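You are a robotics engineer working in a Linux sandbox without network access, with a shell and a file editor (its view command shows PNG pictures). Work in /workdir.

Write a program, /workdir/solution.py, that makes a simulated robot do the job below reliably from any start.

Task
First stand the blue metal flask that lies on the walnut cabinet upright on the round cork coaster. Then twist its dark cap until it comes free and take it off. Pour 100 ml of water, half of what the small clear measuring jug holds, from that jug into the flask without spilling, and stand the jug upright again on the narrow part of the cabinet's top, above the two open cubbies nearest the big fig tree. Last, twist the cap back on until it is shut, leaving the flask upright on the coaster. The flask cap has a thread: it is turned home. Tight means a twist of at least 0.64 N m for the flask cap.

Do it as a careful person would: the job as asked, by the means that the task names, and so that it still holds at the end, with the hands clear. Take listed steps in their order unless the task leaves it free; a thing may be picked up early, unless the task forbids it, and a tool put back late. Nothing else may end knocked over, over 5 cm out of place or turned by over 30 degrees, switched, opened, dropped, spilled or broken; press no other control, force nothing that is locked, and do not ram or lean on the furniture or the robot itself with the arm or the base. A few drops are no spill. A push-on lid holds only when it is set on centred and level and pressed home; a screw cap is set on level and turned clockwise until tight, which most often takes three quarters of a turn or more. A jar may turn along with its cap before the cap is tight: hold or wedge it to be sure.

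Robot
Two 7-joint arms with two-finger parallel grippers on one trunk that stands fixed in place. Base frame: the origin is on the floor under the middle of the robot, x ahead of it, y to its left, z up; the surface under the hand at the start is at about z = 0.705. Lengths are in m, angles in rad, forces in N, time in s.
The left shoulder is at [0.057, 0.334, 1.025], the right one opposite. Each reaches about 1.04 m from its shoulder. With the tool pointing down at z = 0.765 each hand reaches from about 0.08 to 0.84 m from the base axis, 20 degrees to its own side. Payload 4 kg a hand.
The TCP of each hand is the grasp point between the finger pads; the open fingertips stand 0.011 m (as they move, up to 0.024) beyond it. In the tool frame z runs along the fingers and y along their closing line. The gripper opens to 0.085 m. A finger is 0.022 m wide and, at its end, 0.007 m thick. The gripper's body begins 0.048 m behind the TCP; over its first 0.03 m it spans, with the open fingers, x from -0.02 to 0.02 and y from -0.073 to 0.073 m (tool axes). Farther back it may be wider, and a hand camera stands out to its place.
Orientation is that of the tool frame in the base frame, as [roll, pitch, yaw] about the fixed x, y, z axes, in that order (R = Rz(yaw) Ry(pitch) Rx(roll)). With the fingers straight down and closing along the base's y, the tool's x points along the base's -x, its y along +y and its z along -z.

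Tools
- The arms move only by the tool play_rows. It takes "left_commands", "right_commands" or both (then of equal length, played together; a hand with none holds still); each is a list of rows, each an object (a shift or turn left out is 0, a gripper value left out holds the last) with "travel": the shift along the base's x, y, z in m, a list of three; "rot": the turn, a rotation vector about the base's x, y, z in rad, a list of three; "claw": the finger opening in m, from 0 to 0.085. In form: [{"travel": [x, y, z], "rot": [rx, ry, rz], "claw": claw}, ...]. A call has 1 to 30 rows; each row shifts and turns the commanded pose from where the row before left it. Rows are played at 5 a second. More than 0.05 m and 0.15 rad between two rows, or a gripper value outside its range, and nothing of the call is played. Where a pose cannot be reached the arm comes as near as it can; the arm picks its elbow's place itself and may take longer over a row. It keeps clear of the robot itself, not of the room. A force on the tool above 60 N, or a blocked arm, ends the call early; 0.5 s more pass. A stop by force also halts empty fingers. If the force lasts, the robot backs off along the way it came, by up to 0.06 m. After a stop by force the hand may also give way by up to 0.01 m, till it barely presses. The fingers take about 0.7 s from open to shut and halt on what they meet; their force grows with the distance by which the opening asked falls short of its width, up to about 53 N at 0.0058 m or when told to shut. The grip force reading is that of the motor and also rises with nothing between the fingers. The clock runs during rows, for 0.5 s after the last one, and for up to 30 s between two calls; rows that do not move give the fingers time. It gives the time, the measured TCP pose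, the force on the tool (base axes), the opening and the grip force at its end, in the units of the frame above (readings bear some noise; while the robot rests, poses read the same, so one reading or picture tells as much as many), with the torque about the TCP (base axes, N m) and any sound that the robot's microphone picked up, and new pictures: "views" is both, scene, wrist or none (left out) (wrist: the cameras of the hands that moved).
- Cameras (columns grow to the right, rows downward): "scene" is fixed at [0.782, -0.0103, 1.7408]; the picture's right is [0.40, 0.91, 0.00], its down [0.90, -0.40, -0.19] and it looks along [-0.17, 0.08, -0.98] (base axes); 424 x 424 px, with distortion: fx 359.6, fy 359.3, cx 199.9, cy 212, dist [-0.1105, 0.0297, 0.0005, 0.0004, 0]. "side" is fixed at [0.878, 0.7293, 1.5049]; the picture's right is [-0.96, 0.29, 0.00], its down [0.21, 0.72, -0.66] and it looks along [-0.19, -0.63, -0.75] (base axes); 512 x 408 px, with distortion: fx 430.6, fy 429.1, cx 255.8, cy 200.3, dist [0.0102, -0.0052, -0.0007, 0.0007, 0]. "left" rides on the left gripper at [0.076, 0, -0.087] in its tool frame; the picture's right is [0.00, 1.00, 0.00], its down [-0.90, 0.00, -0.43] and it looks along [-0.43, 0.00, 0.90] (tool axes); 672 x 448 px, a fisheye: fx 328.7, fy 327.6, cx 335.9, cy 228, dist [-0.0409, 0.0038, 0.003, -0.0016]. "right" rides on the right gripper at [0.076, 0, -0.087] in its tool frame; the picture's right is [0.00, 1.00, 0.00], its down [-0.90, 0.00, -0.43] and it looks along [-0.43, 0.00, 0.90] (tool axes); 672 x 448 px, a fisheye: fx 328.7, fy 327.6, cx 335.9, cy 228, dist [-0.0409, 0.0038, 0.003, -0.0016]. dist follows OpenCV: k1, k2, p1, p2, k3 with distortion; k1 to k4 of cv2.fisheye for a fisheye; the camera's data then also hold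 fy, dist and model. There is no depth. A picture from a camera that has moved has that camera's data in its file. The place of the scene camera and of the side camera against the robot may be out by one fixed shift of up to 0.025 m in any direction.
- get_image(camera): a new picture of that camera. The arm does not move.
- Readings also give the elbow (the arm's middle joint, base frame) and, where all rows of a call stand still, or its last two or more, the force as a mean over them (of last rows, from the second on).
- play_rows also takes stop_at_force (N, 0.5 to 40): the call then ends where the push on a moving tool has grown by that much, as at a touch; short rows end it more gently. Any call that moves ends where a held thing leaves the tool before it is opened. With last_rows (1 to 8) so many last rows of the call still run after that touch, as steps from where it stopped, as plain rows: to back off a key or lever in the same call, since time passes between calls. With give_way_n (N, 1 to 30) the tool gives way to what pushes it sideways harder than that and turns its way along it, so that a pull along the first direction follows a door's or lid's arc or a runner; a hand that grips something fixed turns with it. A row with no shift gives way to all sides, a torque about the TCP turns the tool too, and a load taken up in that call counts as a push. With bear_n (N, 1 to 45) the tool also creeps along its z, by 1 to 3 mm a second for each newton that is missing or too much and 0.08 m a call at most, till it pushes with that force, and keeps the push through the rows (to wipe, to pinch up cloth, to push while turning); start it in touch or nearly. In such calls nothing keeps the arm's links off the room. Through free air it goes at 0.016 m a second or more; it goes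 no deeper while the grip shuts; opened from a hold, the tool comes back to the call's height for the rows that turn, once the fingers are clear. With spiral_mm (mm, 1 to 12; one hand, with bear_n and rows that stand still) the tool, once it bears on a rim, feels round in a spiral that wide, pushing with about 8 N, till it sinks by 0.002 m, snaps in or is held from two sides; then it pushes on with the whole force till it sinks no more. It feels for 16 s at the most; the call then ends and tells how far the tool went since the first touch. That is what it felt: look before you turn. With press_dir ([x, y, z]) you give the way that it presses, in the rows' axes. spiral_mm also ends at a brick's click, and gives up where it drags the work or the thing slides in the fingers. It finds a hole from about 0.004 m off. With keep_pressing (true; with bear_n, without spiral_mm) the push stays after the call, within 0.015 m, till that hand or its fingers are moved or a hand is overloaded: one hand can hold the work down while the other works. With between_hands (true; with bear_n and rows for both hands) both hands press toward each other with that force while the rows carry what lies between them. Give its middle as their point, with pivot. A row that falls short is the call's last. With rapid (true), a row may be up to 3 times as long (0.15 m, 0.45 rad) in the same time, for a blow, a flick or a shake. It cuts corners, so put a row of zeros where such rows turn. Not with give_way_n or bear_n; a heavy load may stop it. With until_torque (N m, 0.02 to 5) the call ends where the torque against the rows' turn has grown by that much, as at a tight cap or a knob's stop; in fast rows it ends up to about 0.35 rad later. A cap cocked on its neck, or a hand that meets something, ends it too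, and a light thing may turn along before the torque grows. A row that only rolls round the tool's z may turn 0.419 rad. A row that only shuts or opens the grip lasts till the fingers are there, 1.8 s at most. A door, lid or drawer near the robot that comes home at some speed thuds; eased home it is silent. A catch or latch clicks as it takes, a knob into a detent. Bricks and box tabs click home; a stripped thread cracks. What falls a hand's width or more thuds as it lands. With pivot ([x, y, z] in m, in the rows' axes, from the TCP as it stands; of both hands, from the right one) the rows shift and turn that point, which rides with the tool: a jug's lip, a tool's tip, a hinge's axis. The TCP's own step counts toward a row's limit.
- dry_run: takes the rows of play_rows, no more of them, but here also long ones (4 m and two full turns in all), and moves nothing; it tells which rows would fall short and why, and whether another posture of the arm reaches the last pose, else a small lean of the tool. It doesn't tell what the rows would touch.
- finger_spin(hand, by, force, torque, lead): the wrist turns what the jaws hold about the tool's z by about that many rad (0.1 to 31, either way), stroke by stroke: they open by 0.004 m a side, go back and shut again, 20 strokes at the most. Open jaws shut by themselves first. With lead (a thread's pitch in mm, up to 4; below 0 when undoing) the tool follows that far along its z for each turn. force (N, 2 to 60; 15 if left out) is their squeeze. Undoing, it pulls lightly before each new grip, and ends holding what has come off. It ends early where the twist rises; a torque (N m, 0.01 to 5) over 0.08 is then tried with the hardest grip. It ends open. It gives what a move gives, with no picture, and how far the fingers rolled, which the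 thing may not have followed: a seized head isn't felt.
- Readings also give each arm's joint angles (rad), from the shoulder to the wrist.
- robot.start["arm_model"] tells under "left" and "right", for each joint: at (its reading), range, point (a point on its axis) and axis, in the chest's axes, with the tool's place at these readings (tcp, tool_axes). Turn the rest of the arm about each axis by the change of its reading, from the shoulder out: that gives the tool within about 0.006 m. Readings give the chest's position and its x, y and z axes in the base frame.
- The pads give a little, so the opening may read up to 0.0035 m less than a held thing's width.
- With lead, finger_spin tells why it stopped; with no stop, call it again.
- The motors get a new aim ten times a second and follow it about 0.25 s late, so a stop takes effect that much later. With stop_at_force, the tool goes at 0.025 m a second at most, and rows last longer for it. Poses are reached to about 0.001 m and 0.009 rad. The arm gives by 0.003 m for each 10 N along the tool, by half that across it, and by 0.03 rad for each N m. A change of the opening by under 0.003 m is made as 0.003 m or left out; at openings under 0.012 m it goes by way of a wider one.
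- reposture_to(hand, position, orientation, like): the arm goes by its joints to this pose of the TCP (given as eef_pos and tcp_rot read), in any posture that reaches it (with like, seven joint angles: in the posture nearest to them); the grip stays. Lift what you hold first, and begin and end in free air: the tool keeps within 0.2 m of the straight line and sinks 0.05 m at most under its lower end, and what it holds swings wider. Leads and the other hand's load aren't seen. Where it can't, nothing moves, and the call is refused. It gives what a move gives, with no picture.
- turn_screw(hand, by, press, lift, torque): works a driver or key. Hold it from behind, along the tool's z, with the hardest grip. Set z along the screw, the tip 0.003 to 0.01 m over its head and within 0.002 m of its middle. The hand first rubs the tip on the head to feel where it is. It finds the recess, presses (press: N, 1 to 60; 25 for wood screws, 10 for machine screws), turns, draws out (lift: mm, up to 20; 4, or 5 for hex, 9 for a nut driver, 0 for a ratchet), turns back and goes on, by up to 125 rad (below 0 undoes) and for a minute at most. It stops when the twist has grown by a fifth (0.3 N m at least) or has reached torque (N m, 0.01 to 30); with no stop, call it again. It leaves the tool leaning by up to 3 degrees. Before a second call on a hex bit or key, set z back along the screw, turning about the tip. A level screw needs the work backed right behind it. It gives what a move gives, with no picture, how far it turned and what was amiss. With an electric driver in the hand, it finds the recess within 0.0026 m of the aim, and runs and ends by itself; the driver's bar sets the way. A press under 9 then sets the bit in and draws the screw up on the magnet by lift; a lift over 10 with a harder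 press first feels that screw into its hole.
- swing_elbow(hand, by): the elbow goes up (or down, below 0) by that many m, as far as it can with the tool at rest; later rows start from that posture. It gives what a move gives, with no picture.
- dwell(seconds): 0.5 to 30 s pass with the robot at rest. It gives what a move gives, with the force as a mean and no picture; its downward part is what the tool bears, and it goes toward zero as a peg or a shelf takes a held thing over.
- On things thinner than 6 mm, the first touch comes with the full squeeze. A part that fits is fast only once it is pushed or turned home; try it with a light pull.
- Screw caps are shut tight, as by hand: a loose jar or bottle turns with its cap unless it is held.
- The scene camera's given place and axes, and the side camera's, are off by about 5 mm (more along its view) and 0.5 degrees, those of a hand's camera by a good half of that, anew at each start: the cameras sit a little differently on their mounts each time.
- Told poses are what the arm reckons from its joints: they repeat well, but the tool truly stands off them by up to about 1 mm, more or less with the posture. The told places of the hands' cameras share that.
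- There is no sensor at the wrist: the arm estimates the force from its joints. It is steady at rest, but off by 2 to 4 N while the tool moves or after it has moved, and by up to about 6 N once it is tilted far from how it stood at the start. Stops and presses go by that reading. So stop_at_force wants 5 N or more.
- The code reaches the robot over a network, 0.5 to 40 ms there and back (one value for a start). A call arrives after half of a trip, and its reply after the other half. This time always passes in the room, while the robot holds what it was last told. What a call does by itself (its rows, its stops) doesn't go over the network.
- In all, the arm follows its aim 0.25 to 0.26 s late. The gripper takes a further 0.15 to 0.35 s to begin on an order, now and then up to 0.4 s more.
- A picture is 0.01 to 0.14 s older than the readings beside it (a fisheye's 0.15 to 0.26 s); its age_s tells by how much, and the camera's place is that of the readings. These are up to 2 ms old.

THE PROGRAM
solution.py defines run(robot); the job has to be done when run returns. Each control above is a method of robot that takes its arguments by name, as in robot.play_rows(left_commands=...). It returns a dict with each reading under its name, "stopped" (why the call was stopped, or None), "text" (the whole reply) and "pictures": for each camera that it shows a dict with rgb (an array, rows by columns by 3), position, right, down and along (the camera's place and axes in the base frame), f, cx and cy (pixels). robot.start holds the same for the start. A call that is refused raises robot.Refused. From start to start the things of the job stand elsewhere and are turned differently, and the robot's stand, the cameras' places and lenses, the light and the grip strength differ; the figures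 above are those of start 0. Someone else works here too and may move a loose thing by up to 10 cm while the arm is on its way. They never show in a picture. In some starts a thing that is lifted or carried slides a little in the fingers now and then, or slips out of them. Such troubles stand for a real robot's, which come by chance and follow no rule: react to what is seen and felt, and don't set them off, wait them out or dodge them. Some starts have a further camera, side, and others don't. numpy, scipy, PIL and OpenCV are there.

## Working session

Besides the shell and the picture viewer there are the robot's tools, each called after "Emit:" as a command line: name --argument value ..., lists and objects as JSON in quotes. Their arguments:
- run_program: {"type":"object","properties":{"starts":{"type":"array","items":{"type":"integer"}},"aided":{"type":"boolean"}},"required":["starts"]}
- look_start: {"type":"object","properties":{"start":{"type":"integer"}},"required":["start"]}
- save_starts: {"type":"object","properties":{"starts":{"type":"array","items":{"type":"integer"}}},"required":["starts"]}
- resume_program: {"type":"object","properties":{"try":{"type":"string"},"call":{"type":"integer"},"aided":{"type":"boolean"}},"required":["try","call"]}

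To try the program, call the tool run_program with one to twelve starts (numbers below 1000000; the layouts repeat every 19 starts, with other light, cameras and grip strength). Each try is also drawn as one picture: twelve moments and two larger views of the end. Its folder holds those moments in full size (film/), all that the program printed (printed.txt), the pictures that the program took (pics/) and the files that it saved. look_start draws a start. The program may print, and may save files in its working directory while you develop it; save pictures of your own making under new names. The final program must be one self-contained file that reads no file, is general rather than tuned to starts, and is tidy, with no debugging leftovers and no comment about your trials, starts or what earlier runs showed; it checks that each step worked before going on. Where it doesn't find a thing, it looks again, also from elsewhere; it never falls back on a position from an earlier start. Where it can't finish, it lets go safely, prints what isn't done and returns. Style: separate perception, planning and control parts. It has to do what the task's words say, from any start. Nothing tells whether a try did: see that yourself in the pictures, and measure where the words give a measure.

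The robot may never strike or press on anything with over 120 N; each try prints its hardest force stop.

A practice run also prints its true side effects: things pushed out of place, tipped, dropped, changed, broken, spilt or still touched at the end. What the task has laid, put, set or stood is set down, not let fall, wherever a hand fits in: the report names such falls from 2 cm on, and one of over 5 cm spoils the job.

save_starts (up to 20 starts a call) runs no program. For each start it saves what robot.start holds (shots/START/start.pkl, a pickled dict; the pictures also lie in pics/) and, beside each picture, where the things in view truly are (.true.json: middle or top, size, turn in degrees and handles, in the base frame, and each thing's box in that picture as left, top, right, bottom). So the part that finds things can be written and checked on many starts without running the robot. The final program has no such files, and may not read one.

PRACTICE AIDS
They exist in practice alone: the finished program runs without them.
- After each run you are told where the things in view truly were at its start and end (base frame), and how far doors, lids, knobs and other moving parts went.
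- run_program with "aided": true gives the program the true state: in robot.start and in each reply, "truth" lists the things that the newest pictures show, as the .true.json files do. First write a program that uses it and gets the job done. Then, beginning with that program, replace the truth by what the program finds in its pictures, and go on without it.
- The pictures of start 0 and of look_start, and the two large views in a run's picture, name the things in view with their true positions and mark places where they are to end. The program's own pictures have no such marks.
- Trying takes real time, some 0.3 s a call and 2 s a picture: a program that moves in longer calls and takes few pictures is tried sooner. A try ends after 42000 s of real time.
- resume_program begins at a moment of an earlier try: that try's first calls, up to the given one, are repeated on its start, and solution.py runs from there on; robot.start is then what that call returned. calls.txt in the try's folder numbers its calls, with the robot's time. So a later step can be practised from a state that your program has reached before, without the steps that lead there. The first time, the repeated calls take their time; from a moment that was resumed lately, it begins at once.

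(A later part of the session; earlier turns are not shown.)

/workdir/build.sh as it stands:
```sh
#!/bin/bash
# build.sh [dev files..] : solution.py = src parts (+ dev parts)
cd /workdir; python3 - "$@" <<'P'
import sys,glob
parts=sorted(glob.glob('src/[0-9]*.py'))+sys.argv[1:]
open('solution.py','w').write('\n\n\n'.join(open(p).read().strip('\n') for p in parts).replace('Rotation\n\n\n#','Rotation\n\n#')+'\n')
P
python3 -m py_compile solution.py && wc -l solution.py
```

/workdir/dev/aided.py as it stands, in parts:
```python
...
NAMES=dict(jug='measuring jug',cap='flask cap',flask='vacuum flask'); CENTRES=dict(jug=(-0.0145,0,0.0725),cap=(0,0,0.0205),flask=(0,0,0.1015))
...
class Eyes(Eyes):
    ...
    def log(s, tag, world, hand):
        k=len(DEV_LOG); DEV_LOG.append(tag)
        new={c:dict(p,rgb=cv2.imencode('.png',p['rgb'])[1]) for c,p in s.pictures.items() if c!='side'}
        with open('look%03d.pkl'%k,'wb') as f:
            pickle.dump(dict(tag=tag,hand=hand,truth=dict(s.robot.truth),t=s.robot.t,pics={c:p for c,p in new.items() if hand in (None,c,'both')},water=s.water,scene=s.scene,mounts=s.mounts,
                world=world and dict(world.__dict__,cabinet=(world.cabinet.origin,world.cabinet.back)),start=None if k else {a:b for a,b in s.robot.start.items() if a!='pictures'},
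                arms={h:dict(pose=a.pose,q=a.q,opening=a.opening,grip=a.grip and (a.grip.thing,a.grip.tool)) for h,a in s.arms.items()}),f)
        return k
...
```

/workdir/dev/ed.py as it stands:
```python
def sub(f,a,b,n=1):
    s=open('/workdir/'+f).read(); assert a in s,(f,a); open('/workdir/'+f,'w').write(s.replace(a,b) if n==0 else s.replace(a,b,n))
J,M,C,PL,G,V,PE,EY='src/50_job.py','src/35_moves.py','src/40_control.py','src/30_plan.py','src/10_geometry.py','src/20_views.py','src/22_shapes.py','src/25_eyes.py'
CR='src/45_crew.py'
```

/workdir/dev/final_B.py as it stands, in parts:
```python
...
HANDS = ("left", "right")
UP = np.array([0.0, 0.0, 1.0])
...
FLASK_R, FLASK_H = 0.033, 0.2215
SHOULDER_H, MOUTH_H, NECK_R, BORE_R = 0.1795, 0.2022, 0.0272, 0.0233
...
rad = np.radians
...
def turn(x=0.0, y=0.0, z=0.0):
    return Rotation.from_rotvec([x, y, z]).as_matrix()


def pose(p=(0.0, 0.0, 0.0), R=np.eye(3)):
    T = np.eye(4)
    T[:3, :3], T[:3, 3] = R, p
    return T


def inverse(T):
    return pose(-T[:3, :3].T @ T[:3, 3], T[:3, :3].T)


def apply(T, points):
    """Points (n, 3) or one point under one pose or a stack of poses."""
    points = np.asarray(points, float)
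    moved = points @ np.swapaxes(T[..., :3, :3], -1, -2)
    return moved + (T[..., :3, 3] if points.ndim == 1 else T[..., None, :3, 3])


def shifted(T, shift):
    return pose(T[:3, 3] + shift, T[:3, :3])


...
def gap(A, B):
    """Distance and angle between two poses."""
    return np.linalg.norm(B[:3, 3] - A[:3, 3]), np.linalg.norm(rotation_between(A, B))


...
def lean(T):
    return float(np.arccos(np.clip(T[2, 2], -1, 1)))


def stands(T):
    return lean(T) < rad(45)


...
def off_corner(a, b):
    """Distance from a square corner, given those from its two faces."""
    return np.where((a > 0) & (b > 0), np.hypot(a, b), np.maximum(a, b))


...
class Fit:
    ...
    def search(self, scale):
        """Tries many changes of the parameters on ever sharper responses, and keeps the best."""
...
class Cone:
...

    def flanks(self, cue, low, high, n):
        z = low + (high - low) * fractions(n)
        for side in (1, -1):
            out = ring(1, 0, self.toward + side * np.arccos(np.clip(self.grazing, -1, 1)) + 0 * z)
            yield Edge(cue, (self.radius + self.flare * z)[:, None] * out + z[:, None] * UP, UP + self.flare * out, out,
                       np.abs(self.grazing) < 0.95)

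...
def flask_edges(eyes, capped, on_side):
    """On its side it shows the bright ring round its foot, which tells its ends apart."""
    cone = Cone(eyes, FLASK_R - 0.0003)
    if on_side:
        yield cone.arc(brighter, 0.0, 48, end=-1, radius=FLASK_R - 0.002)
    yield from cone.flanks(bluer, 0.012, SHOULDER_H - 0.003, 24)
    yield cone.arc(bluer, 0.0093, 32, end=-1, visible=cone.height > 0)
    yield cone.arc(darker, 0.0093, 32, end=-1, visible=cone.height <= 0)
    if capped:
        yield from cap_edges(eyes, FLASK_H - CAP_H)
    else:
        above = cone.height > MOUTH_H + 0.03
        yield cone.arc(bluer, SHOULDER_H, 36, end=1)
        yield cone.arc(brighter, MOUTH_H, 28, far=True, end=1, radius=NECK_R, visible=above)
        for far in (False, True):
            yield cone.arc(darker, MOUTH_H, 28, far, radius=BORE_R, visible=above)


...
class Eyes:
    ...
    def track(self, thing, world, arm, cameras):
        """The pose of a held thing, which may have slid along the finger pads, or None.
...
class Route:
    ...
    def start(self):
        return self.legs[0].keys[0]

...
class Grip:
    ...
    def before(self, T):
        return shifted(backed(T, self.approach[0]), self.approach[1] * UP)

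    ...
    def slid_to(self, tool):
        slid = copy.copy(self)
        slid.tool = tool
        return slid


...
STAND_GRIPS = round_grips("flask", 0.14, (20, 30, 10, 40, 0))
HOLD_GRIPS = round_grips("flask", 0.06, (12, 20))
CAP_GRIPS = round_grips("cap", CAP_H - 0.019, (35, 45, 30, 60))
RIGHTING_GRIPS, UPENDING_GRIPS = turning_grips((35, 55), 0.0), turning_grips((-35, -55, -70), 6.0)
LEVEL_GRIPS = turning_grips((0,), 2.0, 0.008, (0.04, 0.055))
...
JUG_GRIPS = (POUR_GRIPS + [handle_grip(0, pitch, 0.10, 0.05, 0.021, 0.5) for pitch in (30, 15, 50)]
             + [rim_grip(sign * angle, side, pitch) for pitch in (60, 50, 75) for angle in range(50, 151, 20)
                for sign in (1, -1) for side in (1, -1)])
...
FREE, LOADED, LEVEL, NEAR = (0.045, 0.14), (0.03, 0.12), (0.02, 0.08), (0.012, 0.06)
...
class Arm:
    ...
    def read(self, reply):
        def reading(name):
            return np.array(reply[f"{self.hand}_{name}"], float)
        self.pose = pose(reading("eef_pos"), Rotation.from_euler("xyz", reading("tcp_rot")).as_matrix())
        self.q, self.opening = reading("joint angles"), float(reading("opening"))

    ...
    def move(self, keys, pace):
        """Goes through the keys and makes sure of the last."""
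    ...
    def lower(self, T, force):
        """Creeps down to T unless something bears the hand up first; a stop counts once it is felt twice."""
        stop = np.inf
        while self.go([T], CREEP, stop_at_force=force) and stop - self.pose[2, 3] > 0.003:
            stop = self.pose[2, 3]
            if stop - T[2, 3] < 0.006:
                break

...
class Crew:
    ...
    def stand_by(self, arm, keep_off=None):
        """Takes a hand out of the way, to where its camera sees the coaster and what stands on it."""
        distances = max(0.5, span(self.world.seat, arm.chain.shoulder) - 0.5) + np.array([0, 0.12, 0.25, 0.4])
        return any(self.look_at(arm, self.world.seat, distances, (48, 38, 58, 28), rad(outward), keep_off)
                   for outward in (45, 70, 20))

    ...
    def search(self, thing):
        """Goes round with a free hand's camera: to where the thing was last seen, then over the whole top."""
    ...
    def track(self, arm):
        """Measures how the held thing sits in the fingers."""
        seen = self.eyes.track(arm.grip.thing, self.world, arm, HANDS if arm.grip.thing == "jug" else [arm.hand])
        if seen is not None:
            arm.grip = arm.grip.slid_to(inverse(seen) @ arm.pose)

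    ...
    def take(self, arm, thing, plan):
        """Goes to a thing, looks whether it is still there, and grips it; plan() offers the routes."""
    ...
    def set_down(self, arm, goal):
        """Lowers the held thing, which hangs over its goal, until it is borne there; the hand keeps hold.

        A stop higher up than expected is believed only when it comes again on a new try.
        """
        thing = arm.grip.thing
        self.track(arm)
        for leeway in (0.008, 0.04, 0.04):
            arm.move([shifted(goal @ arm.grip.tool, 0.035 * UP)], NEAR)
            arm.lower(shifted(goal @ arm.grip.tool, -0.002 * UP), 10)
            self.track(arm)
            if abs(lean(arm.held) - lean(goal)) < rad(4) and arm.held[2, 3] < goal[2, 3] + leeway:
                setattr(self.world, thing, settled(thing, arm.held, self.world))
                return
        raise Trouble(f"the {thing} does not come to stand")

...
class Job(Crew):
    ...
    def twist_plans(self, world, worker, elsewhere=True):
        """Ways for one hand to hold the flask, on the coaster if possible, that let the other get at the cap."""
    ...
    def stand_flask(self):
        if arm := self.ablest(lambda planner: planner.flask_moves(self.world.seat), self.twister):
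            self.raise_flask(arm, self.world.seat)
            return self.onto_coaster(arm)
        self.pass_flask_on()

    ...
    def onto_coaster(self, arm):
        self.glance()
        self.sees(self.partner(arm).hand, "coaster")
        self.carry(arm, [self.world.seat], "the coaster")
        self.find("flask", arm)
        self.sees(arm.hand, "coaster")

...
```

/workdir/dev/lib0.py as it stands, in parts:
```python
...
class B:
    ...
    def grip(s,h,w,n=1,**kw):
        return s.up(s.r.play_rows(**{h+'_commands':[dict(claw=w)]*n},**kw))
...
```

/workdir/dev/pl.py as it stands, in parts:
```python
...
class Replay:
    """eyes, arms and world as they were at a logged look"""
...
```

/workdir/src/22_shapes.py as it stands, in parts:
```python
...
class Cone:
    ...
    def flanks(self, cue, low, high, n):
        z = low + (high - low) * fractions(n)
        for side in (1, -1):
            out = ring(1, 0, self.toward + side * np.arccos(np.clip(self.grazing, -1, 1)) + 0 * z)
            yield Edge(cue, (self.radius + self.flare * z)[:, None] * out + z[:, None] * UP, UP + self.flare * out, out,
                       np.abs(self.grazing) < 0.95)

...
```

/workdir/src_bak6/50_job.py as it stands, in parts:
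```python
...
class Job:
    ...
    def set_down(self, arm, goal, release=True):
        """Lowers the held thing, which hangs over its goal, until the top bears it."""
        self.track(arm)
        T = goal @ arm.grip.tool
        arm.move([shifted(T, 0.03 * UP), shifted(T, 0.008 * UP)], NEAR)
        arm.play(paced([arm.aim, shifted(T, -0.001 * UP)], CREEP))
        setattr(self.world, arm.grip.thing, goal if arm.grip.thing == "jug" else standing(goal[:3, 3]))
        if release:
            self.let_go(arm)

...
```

```bash
cd /workdir; cat > dev/t_reg.py <<'E'
exec(open('/workdir/dev/pl.py').read())
import re
if sys.argv[1]=='old': exec(open('src_bak16/22_shapes.py').read())
ALL=dict(flask=STAND_GRIPS+HOLD_GRIPS,cap=CAP_GRIPS+RIGHTING_GRIPS+UPENDING_GRIPS+LEVEL_GRIPS,jug=JUG_GRIPS)
for run in sorted(glob.glob('runs/028_start*')):
    for m in re.finditer(r'look(\d+) track (\w+) (\w+)',open(run+'/log.txt').read()):
        r=Replay(run,int(m[1])); th,h=m[2],m[3]; arm=r.arms[h]
        arm.grip=min(ALL[th],key=lambda g:gap(g.tool,arm.grip.tool)[0]+.1*gap(g.tool,arm.grip.tool)[1]).slid_to(arm.grip.tool); t=r.T.get(NAMES[th])
        P=r.eyes.track(th,r.world,arm,HANDS if th=='jug' else [h])
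        print(run[5:],m[1],th,'None' if P is None or not t else '%.1f %.1f'%(1000*np.linalg.norm(apply(P,CENTRES[th])-t['centre']),np.degrees(lean(P))-t['tilt']),flush=True)
E
python3 - <<'E'
exec(open('/workdir/dev/ed.py').read())
sub(PE,"np.abs(self.grazing) < 0.95)","np.abs(self.grazing) < 0.8)")
sub(CR,'''        seen = self.eyes.track(arm.grip.thing, self.world, arm, HANDS if arm.grip.thing == "jug" else [arm.hand])''','''        seen = self.eyes.track(arm.grip.thing, self.world, arm, [arm.hand] if arm.grip.thing == "cap" else HANDS)''')
sub(CR,'''        A stop higher up than expected is believed only when it comes again on a new try.
        """''','''        A stop higher up than expected is believed only when it comes again on a new try. A flask that seems to
        have slid down in the fingers has to be felt to stand.
        """''')
sub(CR,'''            arm.move([shifted(goal @ arm.grip.tool, 0.035 * UP)], NEAR)
            arm.lower(shifted(goal @ arm.grip.tool, -0.002 * UP), 10)
''','''            T = goal @ arm.grip.tool
            doubt = max((T - goal @ arm.grip.unslid.tool)[2, 3], 0) * (thing == "flask")
            arm.move([shifted(T, 0.035 * UP)], NEAR)
            arm.lower(shifted(T, -(0.002 + doubt) * UP), 10)
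''')
E
export OMP_NUM_THREADS=1; python3 dev/t_reg.py old > /tmp/r_old.txt & python3 dev/t_reg.py new > /tmp/r_new.txt; wait; wc -l /tmp/r_old.txt; diff /tmp/r_old.txt /tmp/r_new.txt | head -60; awk '$4>4' /tmp/r_new.txt
```

```text
223 /tmp/r_old.txt
7c7
< 028_start1010 40 cap 0.3 2.2
---
> 028_start1010 40 cap 0.3 0.2
9c9
< 028_start1010 42 cap 2.0 -1.6
---
> 028_start1010 42 cap 2.1 -1.6
35,36c35,36
< 028_start1017 20 jug 6.3 1.4
< 028_start1017 21 jug 2.6 -0.4
---
> 028_start1017 20 jug 3.5 -1.4
> 028_start1017 21 jug 2.7 -0.5
42,43c42,43
< 028_start1017 41 cap 1.3 1.5
< 028_start1017 42 cap 2.1 -0.0
---
> 028_start1017 41 cap 1.5 -0.7
> 028_start1017 42 cap 1.8 -0.8
59c59
< 028_start22 40 cap 1.2 1.0
---
> 028_start22 40 cap 1.2 -0.6
112c112
< 028_start33 20 jug 2.0 -1.5
---
> 028_start33 20 jug 1.4 -1.4
136,138c136,138
< 028_start42 40 cap 0.7 0.4
< 028_start42 41 cap 1.5 1.1
< 028_start42 42 cap 2.3 -2.8
---
> 028_start42 40 cap 1.0 -1.9
> 028_start42 41 cap 1.2 -0.8
> 028_start42 42 cap 2.2 -2.8
145,146c145,146
< 028_start42 72 cap 1.0 2.1
< 028_start42 74 cap 2.8 0.3
---
> 028_start42 72 cap 0.8 0.2
> 028_start42 74 cap 1.4 -1.9
150c150
< 028_start42 78 cap 1.0 -4.0
---
> 028_start42 78 cap 5.8 -4.0
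188,189c188,189
< 028_start90 21 jug 2.2 -1.6
< 028_start90 22 jug 2.7 -1.3
---
> 028_start90 21 jug 2.4 -1.3
> 028_start90 22 jug 2.6 -1.1
209,211c209,211
< 028_start95 31 flask 1.0 -0.2
< 028_start95 32 flask 0.8 0.2
< 028_start95 33 flask 0.9 0.7
---
> 028_start95 31 flask 1.0 -0.8
> 028_start95 32 flask 0.9 0.4
> 028_start95 33 flask 1.1 0.9
028_start42 78 cap 5.8 -4.0
```

```bash
cd /workdir; python3 - <<'E'
exec(open('/workdir/dev/ed.py').read())
sub(PE,'''    def flanks(self, cue, low, high, n):
''','''    def flanks(self, cue, low, high, n, end_on=0.95):
        """They run together when the eye is nearly over the body; end_on tells from where on they don't count."""
''')
sub(PE,"np.abs(self.grazing) < 0.8)","np.abs(self.grazing) < end_on)")
sub(PE,"cone.flanks(bluer, 0.012, SHOULDER_H - 0.003, 24)","cone.flanks(bluer, 0.012, SHOULDER_H - 0.003, 24, 0.8)")
E
OMP_NUM_THREADS=1 python3 dev/t_1029.py | grep '\*'
cat > dev/skew.py <<'E'
# ---- development only: the flask is gripped askew without the program knowing; only the standing is done ----
RND=[None]
class Arm(Arm):
    def enter(s, grip, T):
        if grip.thing=='flask':
            r=RND[0]; low=grip in HOLD_GRIPS
            for _ in range(500):
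                dz,dx,a=r.uniform(-0.008,0.012 if low else 0.04),r.uniform(-0.005,0.005),rad(r.uniform(-8,14) if low else r.uniform(-16,20))
                tool=pose(grip.tool[:3,3]+(dx,0,dz),turn(y=a)@grip.tool[:3,:3]); P=T@inverse(grip.tool)
                front=apply(tool,[(0.095,0,-0.085),(0.08,0,-0.085),(0.065,0,-0.085),(0.095,0,-0.117),(0.02,0,-0.048)])
                if (off_corner(np.hypot(front[:,0],front[:,1])-FLASK_R,front[:,2]-FLASK_H)>0.004).all(): break
            print('FAKE skew dz %.3f dx %.3f a %.0f'%(dz,dx,np.degrees(a))); N=P@tool
            s.engaged=grip; s.move([grip.before(N),N],NEAR); s.fix=T
            return
        super().enter(grip,T)
    def close(s):
        ok=super().close()
        if ok and s.grip.thing=='flask' and stands(s.fix@inverse(s.grip.tool)):
            s.move([shifted(s.aim,0.06*UP)],NEAR); s.move([shifted(s.fix,0.06*UP)],NEAR)
        return ok
class Job(Job):
    rounds=0
    def __init__(s,robot):
        super().__init__(robot); RND[0]=np.random.default_rng(int(np.asarray(robot.start['pictures']['scene']['rgb'],np.int64).sum()%100000))
    def gauge(s): return None
    def again(s):
        s.rounds+=1
        if s.rounds<4: return s.stand_flask()
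        s.stand_by(s.twister); s.take(s.worker,'flask',lambda: s.twist_plans(s.world,s.worker)); s.onto_coaster(s.worker)
    def next_step(s):
        step=super().next_step()
        if step==s.open_flask: return s.again if s.rounds<5 else None
        return step
E
./build.sh dev/aided.py dev/skew.py
```

```text
073_left score 0.62 n49 ev 21.7 clears True tcp in flask [-0.001  0.     0.144] lean 10.5 *
076_left score 0.70 n48 ev 26.4 clears True tcp in flask [-0.002  0.     0.144] lean 0.7 *
081_left score 0.70 n48 ev 26.4 clears True tcp in flask [-0.003  0.     0.145] lean 1.0 *
2642 solution.py
```

Emit:
run_program --starts '[3,12,6,9,10,0,1,5,14,16,31,22]' --aided true

```text
start 3: the program ran to its end; ended at 337 s after 202 calls; force stops 0; side effects: none; picture: runs/030_start3/film.png
truly, at the start (base frame, m): vacuum flask middle [0.763, 0.082, 0.738], turned 96.0 degrees; coaster middle [0.699, -0.226, 0.708], turned -157.0 degrees; measuring jug middle [0.901, -0.113, 0.777], turned 159.0 degrees; narrow walnut top top [0.81, 0.068, 0.705], turned -90.0 degrees; flask cap middle [0.664, 0.072, 0.738], turned 96.0 degrees
truly, at the end (base frame, m): vacuum flask middle [0.697, -0.226, 0.812], turned -151.0 degrees; coaster middle [0.699, -0.226, 0.708], turned -156.0 degrees; measuring jug middle [0.619, -0.47, 0.777], turned 50.0 degrees; narrow walnut top top [0.81, 0.068, 0.705], turned -90.0 degrees; flask cap middle [0.697, -0.226, 0.912], turned -151.0 degrees; dark cloth middle [0.804, -0.503, 0.721], its own corners [[0.783, -0.483, 0.706], [0.733, -0.54, 0.721], [0.861, -0.61, 0.706], [0.863, -0.463, 0.706]], 37% lying open
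FAKE skew dz -0.006 dx -0.003 a -2 FAKE skew dz -0.008 dx -0.005 a -11 FAKE skew dz 0.025 dx 0.002 a -6 FAKE skew dz 0.036 dx -0.002 a -10 FAKE skew dz -0.008 dx -0.003 a 3 FAKE skew dz -0.005 dx -0.004 a -6 Not done: take off its cap; pour 100 ml into it; stand the jug on the narrow top; shut the flask again. real 703 s

start 12: the program ran to its end; ended at 304 s after 174 calls; force stops 0; side effects: none; picture: runs/030_start12/film.png
truly, at the start (base frame, m): vacuum flask middle [0.516, 0.704, 0.738], turned 141.0 degrees; coaster middle [0.676, 0.695, 0.708], turned -51.0 degrees; measuring jug middle [0.612, 0.522, 0.777], turned 101.0 degrees; narrow walnut top top [0.56, 0.728, 0.705], turned -45.0 degrees; flask cap middle [0.453, 0.627, 0.738], turned 141.0 degrees
truly, at the end (base frame, m): vacuum flask middle [0.675, 0.696, 0.812], turned -87.0 degrees; coaster middle [0.677, 0.696, 0.708], turned -51.0 degrees; measuring jug middle [0.612, 0.522, 0.777], turned 101.0 degrees; narrow walnut top top [0.56, 0.728, 0.705], turned -45.0 degrees; flask cap middle [0.675, 0.696, 0.912], turned -87.0 degrees
FAKE skew dz 0.034 dx -0.002 a -1 FAKE skew dz 0.017 dx -0.002 a -10 FAKE skew dz 0.039 dx 0.002 a -14 FAKE skew dz 0.032 dx 0.001 a -7 Trouble: the left hand did not get where it should. FAKE skew dz 0.003 dx -0.005 a 5 FAKE skew dz -0.001 dx -0.002 a 9 Not done: take off its cap; pour 100 ml into it; stand the jug on the narrow top; shut the flask again. real 583 s

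start 6: the program ran to its end; ended at 448 s after 276 calls; force stops 0; side effects: none; picture: runs/030_start6/film.png
truly, at the start (base frame, m): vacuum flask middle [0.863, 0.132, 0.738], turned 96.0 degrees; coaster middle [0.971, -0.07, 0.708], turned -99.0 degrees; measuring jug middle [0.813, -0.185, 0.777], turned -89.0 degrees; narrow walnut top top [0.91, 0.119, 0.705], turned -90.0 degrees; flask cap middle [0.764, 0.123, 0.738], turned 96.0 degrees
truly, at the end (base frame, m): vacuum flask middle [0.965, -0.07, 0.812], turned -124.0 degrees; coaster middle [0.972, -0.069, 0.708], turned -99.0 degrees; measuring jug middle [0.816, 0.305, 0.777], turned -67.0 degrees; narrow walnut top top [0.91, 0.119, 0.705], turned -90.0 degrees; flask cap middle [0.965, -0.07, 0.912], turned -124.0 degrees; dark cloth middle [0.904, -0.453, 0.721], its own corners [[0.884, -0.433, 0.706], [0.833, -0.49, 0.721], [0.961, -0.56, 0.706], [0.963, -0.413, 0.706]], 37% lying open
FAKE skew dz 0.016 dx -0.004 a -9 FAKE skew dz 0.011 dx -0.000 a -4 FAKE skew dz 0.020 dx -0.005 a -1 FAKE skew dz 0.031 dx -0.003 a -5 FAKE skew dz -0.006 dx -0.001 a -9 FAKE skew dz 0.008 dx 0.002 a -8 Trouble: the left hand finds no way to the coaster. FAKE skew dz 0.023 dx 0.002 a -15 FAKE skew dz 0.007 dx 0.000 a 1 Trouble: the left hand did not get where it should. Not done: take off its cap; pour 100 ml into it; stand the jug on the narrow top; shut the flask again. real 797 s

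start 9: the program ran to its end; ended at 300 s after 200 calls; force stops 0; side effects: none; picture: runs/030_start9/film.png
truly, at the start (base frame, m): vacuum flask middle [0.813, 0.082, 0.738], turned 96.0 degrees; coaster middle [0.916, -0.034, 0.708], turned 85.0 degrees; measuring jug middle [0.854, -0.18, 0.777], turned 13.0 degrees; narrow walnut top top [0.86, 0.068, 0.705], turned -90.0 degrees; flask cap middle [0.714, 0.072, 0.738], turned 96.0 degrees
truly, at the end (base frame, m): vacuum flask middle [0.916, -0.035, 0.812], turned -103.0 degrees; coaster middle [0.917, -0.034, 0.708], turned 85.0 degrees; measuring jug middle [0.716, -0.397, 0.777], turned -94.0 degrees; narrow walnut top top [0.86, 0.068, 0.705], turned -90.0 degrees; flask cap middle [0.916, -0.035, 0.912], turned -103.0 degrees; dark cloth middle [0.854, -0.503, 0.721], its own corners [[0.833, -0.483, 0.706], [0.783, -0.54, 0.721], [0.911, -0.61, 0.706], [0.913, -0.463, 0.706]], 37% lying open
FAKE skew dz 0.034 dx 0.003 a -9 FAKE skew dz 0.029 dx 0.001 a -10 FAKE skew dz 0.015 dx -0.000 a -15 FAKE skew dz 0.007 dx -0.004 a -16 FAKE skew dz -0.005 dx -0.002 a 1 FAKE skew dz 0.008 dx -0.005 a 11 Not done: take off its cap; pour 100 ml into it; stand the jug on the narrow top; shut the flask again. real 601 s

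start 10: the program ran to its end; ended at 310 s after 212 calls; force stops 0; side effects: none; picture: runs/030_start10/film.png
truly, at the start (base frame, m): vacuum flask middle [0.813, 0.132, 0.738], turned 96.0 degrees; coaster middle [0.957, -0.002, 0.708], turned 113.0 degrees; measuring jug middle [0.892, -0.175, 0.777], turned 21.0 degrees; narrow walnut top top [0.86, 0.118, 0.705], turned -90.0 degrees; flask cap middle [0.714, 0.122, 0.738], turned 96.0 degrees
truly, at the end (base frame, m): vacuum flask middle [0.955, -0.002, 0.812], turned -98.0 degrees; coaster middle [0.957, -0.002, 0.708], turned 113.0 degrees; measuring jug middle [0.714, -0.35, 0.777], turned -91.0 degrees; narrow walnut top top [0.86, 0.118, 0.705], turned -90.0 degrees; flask cap middle [0.955, -0.002, 0.912], turned -98.0 degrees; dark cloth middle [0.854, -0.453, 0.721], its own corners [[0.833, -0.433, 0.706], [0.783, -0.49, 0.721], [0.911, -0.56, 0.706], [0.913, -0.413, 0.706]], 37% lying open
FAKE skew dz 0.035 dx 0.003 a -16 FAKE skew dz 0.007 dx 0.002 a -16 FAKE skew dz -0.006 dx 0.003 a -4 FAKE skew dz 0.021 dx -0.001 a -5 FAKE skew dz 0.010 dx 0.003 a -3 FAKE skew dz 0.011 dx -0.000 a 0 Not done: take off its cap; pour 100 ml into it; stand the jug on the narrow top; shut the flask again. real 621 s

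start 0: the program ran to its end; ended at 419 s after 254 calls; force stops 0; side effects: none; picture: runs/030_start0/film.png
truly, at the start (base frame, m): vacuum flask middle [0.763, 0.182, 0.738], turned 96.0 degrees; coaster middle [0.683, 0.012, 0.708], turned -175.0 degrees; measuring jug middle [0.743, -0.153, 0.777], turned 179.0 degrees; narrow walnut top top [0.81, 0.168, 0.705], turned -90.0 degrees; flask cap middle [0.664, 0.172, 0.738], turned 96.0 degrees
truly, at the end (base frame, m): vacuum flask middle [0.686, 0.013, 0.812], turned 165.0 degrees; coaster middle [0.685, 0.012, 0.708], turned -176.0 degrees; measuring jug middle [0.748, -0.242, 0.777], turned -133.0 degrees; narrow walnut top top [0.81, 0.168, 0.705], turned -90.0 degrees; flask cap middle [0.686, 0.013, 0.912], turned 165.0 degrees; dark cloth middle [0.804, -0.403, 0.721], its own corners [[0.783, -0.383, 0.706], [0.733, -0.44, 0.721], [0.861, -0.51, 0.706], [0.863, -0.363, 0.706]], 37% lying open
FAKE skew dz 0.036 dx -0.002 a -12 FAKE skew dz 0.036 dx -0.000 a -14 FAKE skew dz 0.040 dx -0.003 a 1 FAKE skew dz 0.002 dx 0.001 a -16 FAKE skew dz 0.031 dx -0.003 a 2 FAKE skew dz -0.002 dx -0.004 a 8 FAKE skew dz -0.006 dx -0.000 a 5 Not done: take off its cap; pour 100 ml into it; stand the jug on the narrow top; shut the flask again. real 939 s

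start 1: the program ran to its end; ended at 362 s after 234 calls; force stops 0; side effects: none; picture: runs/030_start1/film.png
truly, at the start (base frame, m): vacuum flask middle [0.863, 0.082, 0.738], turned 96.0 degrees; coaster middle [0.844, -0.075, 0.708], turned 179.0 degrees; measuring jug middle [0.822, -0.241, 0.777], turned -17.0 degrees; narrow walnut top top [0.91, 0.068, 0.705], turned -90.0 degrees
truly, at the end (base frame, m): vacuum flask middle [0.843, -0.075, 0.812], turned -81.0 degrees; coaster middle [0.844, -0.075, 0.708], turned 179.0 degrees; measuring jug middle [0.76, -0.396, 0.777], turned -93.0 degrees; narrow walnut top top [0.91, 0.068, 0.705], turned -90.0 degrees; flask cap middle [0.843, -0.075, 0.912], turned -81.0 degrees; dark cloth middle [0.904, -0.503, 0.721], its own corners [[0.883, -0.483, 0.706], [0.833, -0.54, 0.721], [0.961, -0.61, 0.706], [0.963, -0.463, 0.706]], 37% lying open
FAKE skew dz 0.009 dx 0.000 a -16 Trouble: the left hand finds no way to turn the flask over. FAKE skew dz 0.029 dx -0.002 a -8 FAKE skew dz 0.026 dx -0.001 a -5 FAKE skew dz -0.008 dx -0.003 a -3 FAKE skew dz 0.030 dx 0.003 a -9 FAKE skew dz -0.001 dx 0.003 a -2 FAKE skew dz 0.002 dx -0.005 a 1 Not done: take off its cap; pour 100 ml into it; stand the jug on the narrow top; shut the flask again. real 728 s

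start 5: the program ran to its end; ended at 267 s after 178 calls; force stops 0; side effects: none; picture: runs/030_start5/film.png
truly, at the start (base frame, m): vacuum flask middle [0.813, 0.182, 0.738], turned 96.0 degrees; coaster middle [0.864, 0.033, 0.708], turned 110.0 degrees; measuring jug middle [0.803, -0.155, 0.777], turned 75.0 degrees; narrow walnut top top [0.86, 0.169, 0.705], turned -90.0 degrees; flask cap middle [0.714, 0.173, 0.738], turned 96.0 degrees
truly, at the end (base frame, m): vacuum flask middle [0.864, 0.034, 0.812], turned -103.0 degrees; coaster middle [0.865, 0.033, 0.708], turned 110.0 degrees; measuring jug middle [0.803, -0.155, 0.777], turned 75.0 degrees; narrow walnut top top [0.86, 0.169, 0.705], turned -90.0 degrees; flask cap middle [0.864, 0.034, 0.912], turned -103.0 degrees; dark cloth middle [0.854, -0.403, 0.721], its own corners [[0.834, -0.383, 0.706], [0.783, -0.44, 0.721], [0.911, -0.51, 0.706], [0.913, -0.363, 0.706]], 37% lying open
FAKE skew dz 0.033 dx -0.004 a -6 FAKE skew dz 0.013 dx -0.001 a -2 FAKE skew dz 0.015 dx -0.004 a 4 FAKE skew dz 0.034 dx -0.002 a -2 FAKE skew dz -0.001 dx -0.004 a 7 FAKE skew dz 0.001 dx 0.002 a 6 Not done: take off its cap; pour 100 ml into it; stand the jug on the narrow top; shut the flask again. real 485 s

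start 14: the program ran to its end; ended at 369 s after 234 calls; force stops 0; side effects: none; picture: runs/030_start14/film.png
truly, at the start (base frame, m): vacuum flask middle [0.813, 0.132, 0.738], turned 96.0 degrees; coaster middle [0.748, 0.0, 0.708], turned 2.0 degrees; measuring jug middle [0.891, -0.155, 0.777], turned -21.0 degrees; narrow walnut top top [0.86, 0.119, 0.705], turned -90.0 degrees; flask cap middle [0.714, 0.123, 0.738], turned 96.0 degrees
truly, at the end (base frame, m): vacuum flask middle [0.748, 0.0, 0.812], turned -94.0 degrees; coaster middle [0.749, -0.001, 0.708], turned 2.0 degrees; measuring jug middle [0.757, -0.296, 0.777], turned -111.0 degrees; narrow walnut top top [0.86, 0.119, 0.705], turned -90.0 degrees; flask cap middle [0.748, 0.0, 0.912], turned -94.0 degrees; dark cloth middle [0.854, -0.453, 0.721], its own corners [[0.834, -0.433, 0.706], [0.783, -0.49, 0.721], [0.911, -0.56, 0.706], [0.913, -0.413, 0.706]], 37% lying open
FAKE skew dz 0.001 dx 0.001 a -16 Trouble: the left hand finds no way to turn the flask over. FAKE skew dz 0.008 dx -0.003 a -9 FAKE skew dz 0.004 dx 0.002 a -11 FAKE skew dz 0.007 dx -0.003 a -2 FAKE skew dz 0.021 dx -0.004 a -3 FAKE skew dz -0.001 dx 0.002 a -7 FAKE skew dz 0.011 dx -0.003 a 8 Not done: take off its cap; pour 100 ml into it; stand the jug on the narrow top; shut the flask again. real 795 s

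start 16: the program ran to its end; ended at 256 s after 174 calls; force stops 0; side effects: none; picture: runs/030_start16/film.png
truly, at the start (base frame, m): vacuum flask middle [0.813, 0.082, 0.738], turned 96.0 degrees; coaster middle [0.738, -0.055, 0.708], turned 164.0 degrees; measuring jug middle [0.831, -0.238, 0.777], turned -130.0 degrees; narrow walnut top top [0.86, 0.068, 0.705], turned -90.0 degrees; flask cap middle [0.714, 0.072, 0.738], turned 96.0 degrees
truly, at the end (base frame, m): vacuum flask middle [0.739, -0.055, 0.812], turned -79.0 degrees; coaster middle [0.738, -0.055, 0.708], turned 164.0 degrees; measuring jug middle [0.831, -0.238, 0.777], turned -130.0 degrees; narrow walnut top top [0.86, 0.068, 0.705], turned -90.0 degrees; flask cap middle [0.739, -0.055, 0.912], turned -79.0 degrees; dark cloth middle [0.854, -0.503, 0.721], its own corners [[0.833, -0.483, 0.706], [0.783, -0.54, 0.721], [0.911, -0.61, 0.706], [0.913, -0.463, 0.706]], 37% lying open
FAKE skew dz 0.030 dx 0.005 a -8 FAKE skew dz 0.036 dx -0.001 a -3 FAKE skew dz 0.039 dx -0.005 a -9 FAKE skew dz 0.018 dx 0.001 a -0 FAKE skew dz 0.009 dx -0.002 a 4 FAKE skew dz 0.000 dx -0.000 a 9 Not done: take off its cap; pour 100 ml into it; stand the jug on the narrow top; shut the flask again. real 480 s

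start 31: the program ran to its end; ended at 276 s after 178 calls; force stops 0; side effects: none; picture: runs/030_start31/film.png
truly, at the start (base frame, m): vacuum flask middle [0.516, 0.704, 0.738], turned 141.0 degrees; coaster middle [0.676, 0.695, 0.708], turned -51.0 degrees; measuring jug middle [0.612, 0.522, 0.777], turned 101.0 degrees; narrow walnut top top [0.56, 0.728, 0.705], turned -45.0 degrees; flask cap middle [0.453, 0.627, 0.738], turned 141.0 degrees
truly, at the end (base frame, m): vacuum flask middle [0.678, 0.696, 0.813], turned -109.0 degrees; coaster middle [0.677, 0.696, 0.708], turned -51.0 degrees; measuring jug middle [0.612, 0.522, 0.777], turned 101.0 degrees; narrow walnut top top [0.56, 0.728, 0.705], turned -45.0 degrees; flask cap middle [0.678, 0.696, 0.912], turned -109.0 degrees
FAKE skew dz 0.025 dx -0.002 a -2 FAKE skew dz 0.010 dx -0.001 a 3 FAKE skew dz 0.030 dx -0.001 a -4 FAKE skew dz 0.010 dx -0.002 a -4 FAKE skew dz 0.003 dx 0.004 a -8 FAKE skew dz -0.002 dx -0.002 a -3 Not done: take off its cap; pour 100 ml into it; stand the jug on the narrow top; shut the flask again. real 541 s

start 22: the program ran to its end; ended at 354 s after 212 calls; force stops 1, the hardest at 60 N; side effects: none; picture: runs/030_start22/film.png
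truly, at the start (base frame, m): vacuum flask middle [0.763, 0.082, 0.738], turned 96.0 degrees; coaster middle [0.699, -0.226, 0.708], turned -157.0 degrees; measuring jug middle [0.901, -0.113, 0.777], turned 159.0 degrees; narrow walnut top top [0.81, 0.068, 0.705], turned -90.0 degrees; flask cap middle [0.664, 0.072, 0.738], turned 96.0 degrees
truly, at the end (base frame, m): vacuum flask middle [0.698, -0.226, 0.812], turned -154.0 degrees; coaster middle [0.699, -0.226, 0.708], turned -157.0 degrees; measuring jug middle [0.619, -0.471, 0.777], turned 50.0 degrees; narrow walnut top top [0.81, 0.068, 0.705], turned -90.0 degrees; flask cap middle [0.698, -0.226, 0.912], turned -154.0 degrees; dark cloth middle [0.804, -0.503, 0.721], its own corners [[0.783, -0.483, 0.706], [0.733, -0.54, 0.721], [0.861, -0.61, 0.706], [0.863, -0.463, 0.706]], 37% lying open
FAKE skew dz 0.013 dx 0.003 a -14 FAKE skew dz 0.029 dx -0.001 a 3 Trouble: the left hand was stopped in row 7 (left hand): the force on the tool passed its limit at 60 N (the readings are from after the stop); the commanded pose is now the measured one. FAKE skew dz -0.005 dx 0.003 a -13 FAKE skew dz 0.035 dx -0.001 a -9 FAKE skew dz -0.007 dx 0.002 a -1 FAKE skew dz 0.005 dx 0.002 a -6 Not done: take off its cap; pour 100 ml into it; stand the jug on the narrow top; shut the flask again. real 765 s
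```

```bash
cd /workdir
python3 - <<'E'
import glob,re,numpy as np
rows=[]
for f in sorted(glob.glob('runs/030_start*/log.txt')):
    for l in open(f):
        m=re.search(r'look(\d+) track flask (\w+) (\w+) ([\d.]+) n(\d+) lean ([\d.]+) slide (\[.*?\]) a([\d.]+) ERR (\[.*?\]) dt(\S+)',l)
        if m:
            e=np.linalg.norm(eval(m[9])); rows.append((e,abs(float(m[10]))))
            if e>3.5 or abs(float(m[10]))>2.5 or m[3]!='ok': print(f[5:-8],l.strip())
r=np.array(rows); print(len(r),np.percentile(r,[50,90,99,100],axis=0))
E
grep -n -B12 -A8 'Trouble' runs/030_start22/log.txt | cut -c1-260
```

```text
030_start0 look27 track flask left NONE 0.18 n151 lean 4.2 slide [-52, 1, 5] a4.2 ERR [-143, 11, -79] dt-76.8 (2.4s)
030_start0 look28 track flask left NONE 0.18 n146 lean 0.9 slide [-49, 1, 11] a0.9 ERR [-138, 11, -71] dt-80.1 (6.6s)
030_start0 look29 track flask left ok 0.34 n129 lean 26.2 slide [31, 0, 2] a24.9 ERR [47, 1, -65] dt0.2 (6.3s)
030_start0 look30 track flask left NONE 0.21 n181 lean 14.8 slide [-50, 1, 34] a13.9 ERR [-114, 2, -30] dt-43.2 (5.9s)
030_start0 look45 track flask left ok 0.56 n207 lean 0.7 slide [0, 0, 1] a0.6 ERR [0, 3, 2] dt-1.3 (8.3s)
030_start0 look99 track flask right ok 0.49 n168 lean 4.5 slide [0, 0, 0] a4.7 ERR [-6, -1, 2] dt0.5 (1.8s)
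030_start0 look100 track flask right ok 0.56 n169 lean 0.4 slide [0, 0, 0] a0.4 ERR [-5, 0, 1] dt0.4 (4.6s)
030_start0 look101 track flask right ok 0.51 n169 lean 0.1 slide [0, 0, 0] a0.1 ERR [-5, 0, 2] dt0.1 (4.0s)
030_start10 look71 track flask right ok 0.36 n164 lean 2.4 slide [-1, 0, -3] a2.2 ERR [10, 0, -4] dt-0.6 (1.6s)
030_start10 look72 track flask right ok 0.36 n164 lean 0.6 slide [0, 0, 0] a0.7 ERR [10, 0, -4] dt0.6 (3.9s)
030_start10 look73 track flask right ok 0.36 n163 lean 0.1 slide [0, 0, 0] a0.2 ERR [12, 0, -4] dt0.1 (4.2s)
030_start10 look74 track flask right ok 0.38 n164 lean 0.1 slide [0, 0, 1] a0.2 ERR [13, 0, -3] dt0.1 (5.0s)
030_start10 look83 track flask right ok 0.36 n169 lean 0.2 slide [0, 0, 1] a0.1 ERR [10, 0, -4] dt0.2 (2.2s)
030_start10 look84 track flask right ok 0.37 n169 lean 0.2 slide [0, 0, 0] a0.0 ERR [10, 0, -4] dt0.2 (5.8s)
030_start10 look85 track flask right ok 0.38 n169 lean 0.5 slide [0, 0, 0] a0.5 ERR [10, 0, -4] dt0.5 (4.2s)
030_start10 look86 track flask right ok 0.39 n168 lean 0.5 slide [0, 0, 0] a0.3 ERR [10, 0, -3] dt-0.5 (4.1s)
030_start12 look45 track flask left ok 0.70 n197 lean 0.3 slide [0, 0, 0] a0.0 ERR [1, 2, -3] dt-0.7 (4.9s)
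030_start14 look99 track flask right ok 0.47 n170 lean 8.2 slide [-3, 0, 6] a8.2 ERR [6, 0, -2] dt0.2 (1.7s)
030_start16 look66 track flask right ok 0.54 n160 lean 3.6 slide [-4, 0, 4] a3.6 ERR [4, 0, -1] dt0.6 (3.3s)
030_start22 look38 track flask left NONE 0.32 n205 lean 1.7 slide [-42, 0, 16] a1.2 ERR [21, 1, -8] dt-0.3 (1.8s)
030_start22 look39 track flask left ok 0.34 n105 lean 0.2 slide [24, 0, -8] a0.5 ERR [87, 0, -32] dt-0.8 (6.3s)
030_start22 look77 track flask right ok 0.50 n156 lean 1.9 slide [0, 0, -2] a1.7 ERR [-8, 0, 1] dt-0.1 (1.6s)
030_start22 look78 track flask right ok 0.50 n161 lean 0.1 slide [0, 0, 0] a0.0 ERR [-8, 0, 1] dt0.1 (3.7s)
030_start22 look79 track flask right ok 0.49 n162 lean 0.2 slide [0, 0, 0] a0.2 ERR [-8, 0, 1] dt0.2 (3.5s)
030_start22 look89 track flask right ok 0.46 n66 lean 0.3 slide [0, 0, 2] a0.3 ERR [4, 0, 1] dt0.3 (4.0s)
030_start3 look71 track flask right ok 0.52 n161 lean 2.2 slide [1, 0, 4] a2.5 ERR [-7, 0, 2] dt-0.8 (1.6s)
030_start3 look72 track flask right ok 0.53 n167 lean 0.1 slide [0, 0, 0] a0.0 ERR [-8, 0, 3] dt0.1 (4.1s)
030_start3 look73 track flask right ok 0.50 n168 lean 0.1 slide [0, 0, 0] a0.1 ERR [-7, 0, 2] dt0.1 (4.0s)
030_start6 look74 track flask left ok 0.46 n154 lean 8.2 slide [-4, 0, -3] a7.9 ERR [4, 0, -2] dt0.2 (1.9s)
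030_start6 look75 track flask left ok 0.56 n111 lean 6.6 slide [0, 0, 1] a0.6 ERR [4, 1, -1] dt-0.4 (3.9s)
030_start9 look39 track flask left ok 0.53 n204 lean 0.5 slide [-1, 0, -2] a0.5 ERR [-4, 0, 0] dt-0.5 (6.0s)
030_start9 look71 track flask right ok 0.51 n166 lean 0.6 slide [0, 0, 2] a0.7 ERR [-5, 1, 2] dt-0.4 (1.7s)
030_start9 look72 track flask right ok 0.51 n167 lean 0.2 slide [0, 0, 0] a0.2 ERR [-4, 1, 2] dt0.2 (4.9s)
030_start9 look73 track flask right ok 0.49 n165 lean 0.3 slide [0, 0, 0] a0.0 ERR [-5, 1, 1] dt0.3 (4.9s)
030_start9 look82 track flask right ok 0.49 n170 lean 11.2 slide [0, 0, 6] a11.2 ERR [5, 1, -1] dt0.2 (1.8s)
228 [[  1.41421356   0.3       ]
 [  5.41278304   0.73      ]
 [111.09430836  31.887     ]
 [163.74064859  80.1       ]]
72-  #69 t150.6 play l n15 [0.6958, -0.2215, 0.8789] o0.0848 F[0.0, 0.6, 0.2] M[0.35, 0.28, 0.14] q[0.25, 1.28, -0.97, 1.42, -0.44, -0.68, 1.24] | lag[-1, 0, -1]
73-  #70 t152.4 play l n1 [0.6958, -0.221, 0.879] o0.0648 F[-0.1, 0.9, 0.1] M[0.34, 0.28, 0.11] q[0.25, 1.28, -0.97, 1.42, -0.44, -0.68, 1.24] | lag[-1, 1, -1]
74-  #71 t154.8 play l n7 [0.696, -0.2214, 0.939] o0.0653 F[1.4, 0.8, -1.6] M[0.33, 0.35, -0.11] q[0.25, 1.16, -0.96, 1.42, -0.6, -0.62, 1.31] | lag[0, 0, -1] HELD flask d[-62, -1, 27] dt-2 | flask[0.696, -0.22, 0.833] y-122 t0 cap[0.696, -0.221, 0.932] y-122 
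75-  #72 t156.1 play l n4 [0.6959, -0.2225, 0.9198] o0.0653 F[-0.7, 0.6, 6.4] M[0.4, 0.39, 0.13] q[0.24, 1.23, -0.98, 1.44, -0.46, -0.68, 1.24] | lag[-1, 0, 9] HELD flask d[-61, -1, 28] dt1 | flask[0.7, -0.224, 0.814] y-122 t2 cap[0.696, -0.222, 0.913] y-122 t
76-  #73 t157.2 play l n3 [0.6983, -0.2231, 0.9194] o0.0648 F[-0.7, 0.5, 14.8] M[0.59, 0.77, 0.15] q[0.23, 1.25, -1.01, 1.43, -0.41, -0.7, 1.23] | lag[1, -1, 8] HELD flask d[-63, -1, 25] dt1 | flask[0.701, -0.224, 0.813] y-122 t2 cap[0.698, -0.223, 0.913] y-12
77-  look35 locate jug scene NONE 0.31 n90 (3.3s)
78-  look36 locate coaster scene ok 0.61 n39 d1.05 at [0.7, -0.224, 0.711] moved [2, 1, 0] a0 ERR [1, 2, 0] a0 (0.0s)
79-  look37 locate coaster right ok 0.59 n63 d0.50 at [0.697, -0.229, 0.711] moved [-1, -3, 0] a0 ERR [-2, -3, 0] a0 (2.1s)
80-  look38 track flask left NONE 0.32 n205 lean 1.7 slide [-42, 0, 16] a1.2 ERR [21, 1, -8] dt-0.3 (1.8s)
81-  #78 t161.2 play l n5 [0.6992, -0.2254, 0.9193] o0.0648 F[-0.1, 1.5, 7.9] M[0.59, 0.69, -0.09] q[0.23, 1.25, -1.0, 1.42, -0.42, -0.68, 1.23] | lag[1, 0, 0] HELD flask d[-63, -1, 24] dt0 | flask[0.701, -0.225, 0.813] y-123 t1 cap[0.699, -0.225, 0.913] y-123
82-  look39 track flask left ok 0.34 n105 lean 0.2 slide [24, 0, -8] a0.5 ERR [87, 0, -32] dt-0.8 (6.3s)
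83-  #82 t165.3 play l n7 [0.7061, -0.2279, 0.9179] o0.0648 F[0.2, 0.1, 1.0] M[0.38, 0.44, 0.04] STOP stopped in row 7 (left hand): the force on the tool passed its limit at 60 N (the readings are from after the  q[0.22, 1.32, -1.04, 1.42, -0.26, -0.74, 1.18] 
84:Trouble: the left hand was stopped in row 7 (left hand): the force on the tool passed its limit at 60 N (the readings are from after the stop); the commanded pose is now the measured one.
85-  #83 t167.3 play l n5 [0.7067, -0.228, 0.9563] o0.0000 F[-0.2, 1.5, 0.9] M[0.28, 0.17, -0.03] STOP stopped in row 5 (left hand): the held thing left the tool; the commanded pose is now the measured one q[0.22, 1.24, -1.03, 1.42, -0.34, -0.71, 1.2] | lag[1,
86-  #84 t169.0 play l n1 [0.7066, -0.2278, 0.9562] o0.0853 F[-0.2, 1.3, 0.8] M[0.27, 0.22, -0.01] q[0.22, 1.24, -1.03, 1.42, -0.34, -0.71, 1.19] | lag[0, 0, 0]
87-  #85 t171.5 play l n10 [0.6336, -0.1648, 0.9831] o0.0853 F[0.4, -0.4, -1.0] M[0.25, 0.01, 0.09] q[0.09, 1.11, -1.09, 1.79, -0.33, -0.91, 1.11] | lag[0, 0, 1]
88-  #86 t174.1 play l n8 [0.6782, 0.0585, 0.9787] o0.0853 F[-0.3, -0.3, -1.1] M[0.16, 0.01, 0.05] q[-0.49, 1.29, -1.25, 1.2, -0.02, 0.86, 1.47] | lag[0, 1, 0]
89-  #87 t175.0 play r n2 [0.5604, -0.4172, 1.0214] o0.0315 F[0.1, 1.5, 1.2] M[-0.27, -0.06, -0.01] q[-1.01, 0.98, -1.64, 1.4, -2.28, -1.47, 0.48] | lag[0, 0, 0]
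90-  look40 locate flask left ok 0.78 n123 d0.50 at [0.709, -0.231, 0.711] ERR [-1, -1, 0] a0 (2.7s)
91-  look41 locate jug left ok 0.45 n178 d0.70 at [0.611, -0.483, 0.705] moved [0, 0, 0] a1 ERR [1, -1, 0] a0 (0.8s)
92-  look42 locate coaster scene ok 0.64 n45 d1.05 at [0.701, -0.224, 0.711] moved [3, 1, 0] a0 ERR [2, 2, 0] a0 (2.3s)
```

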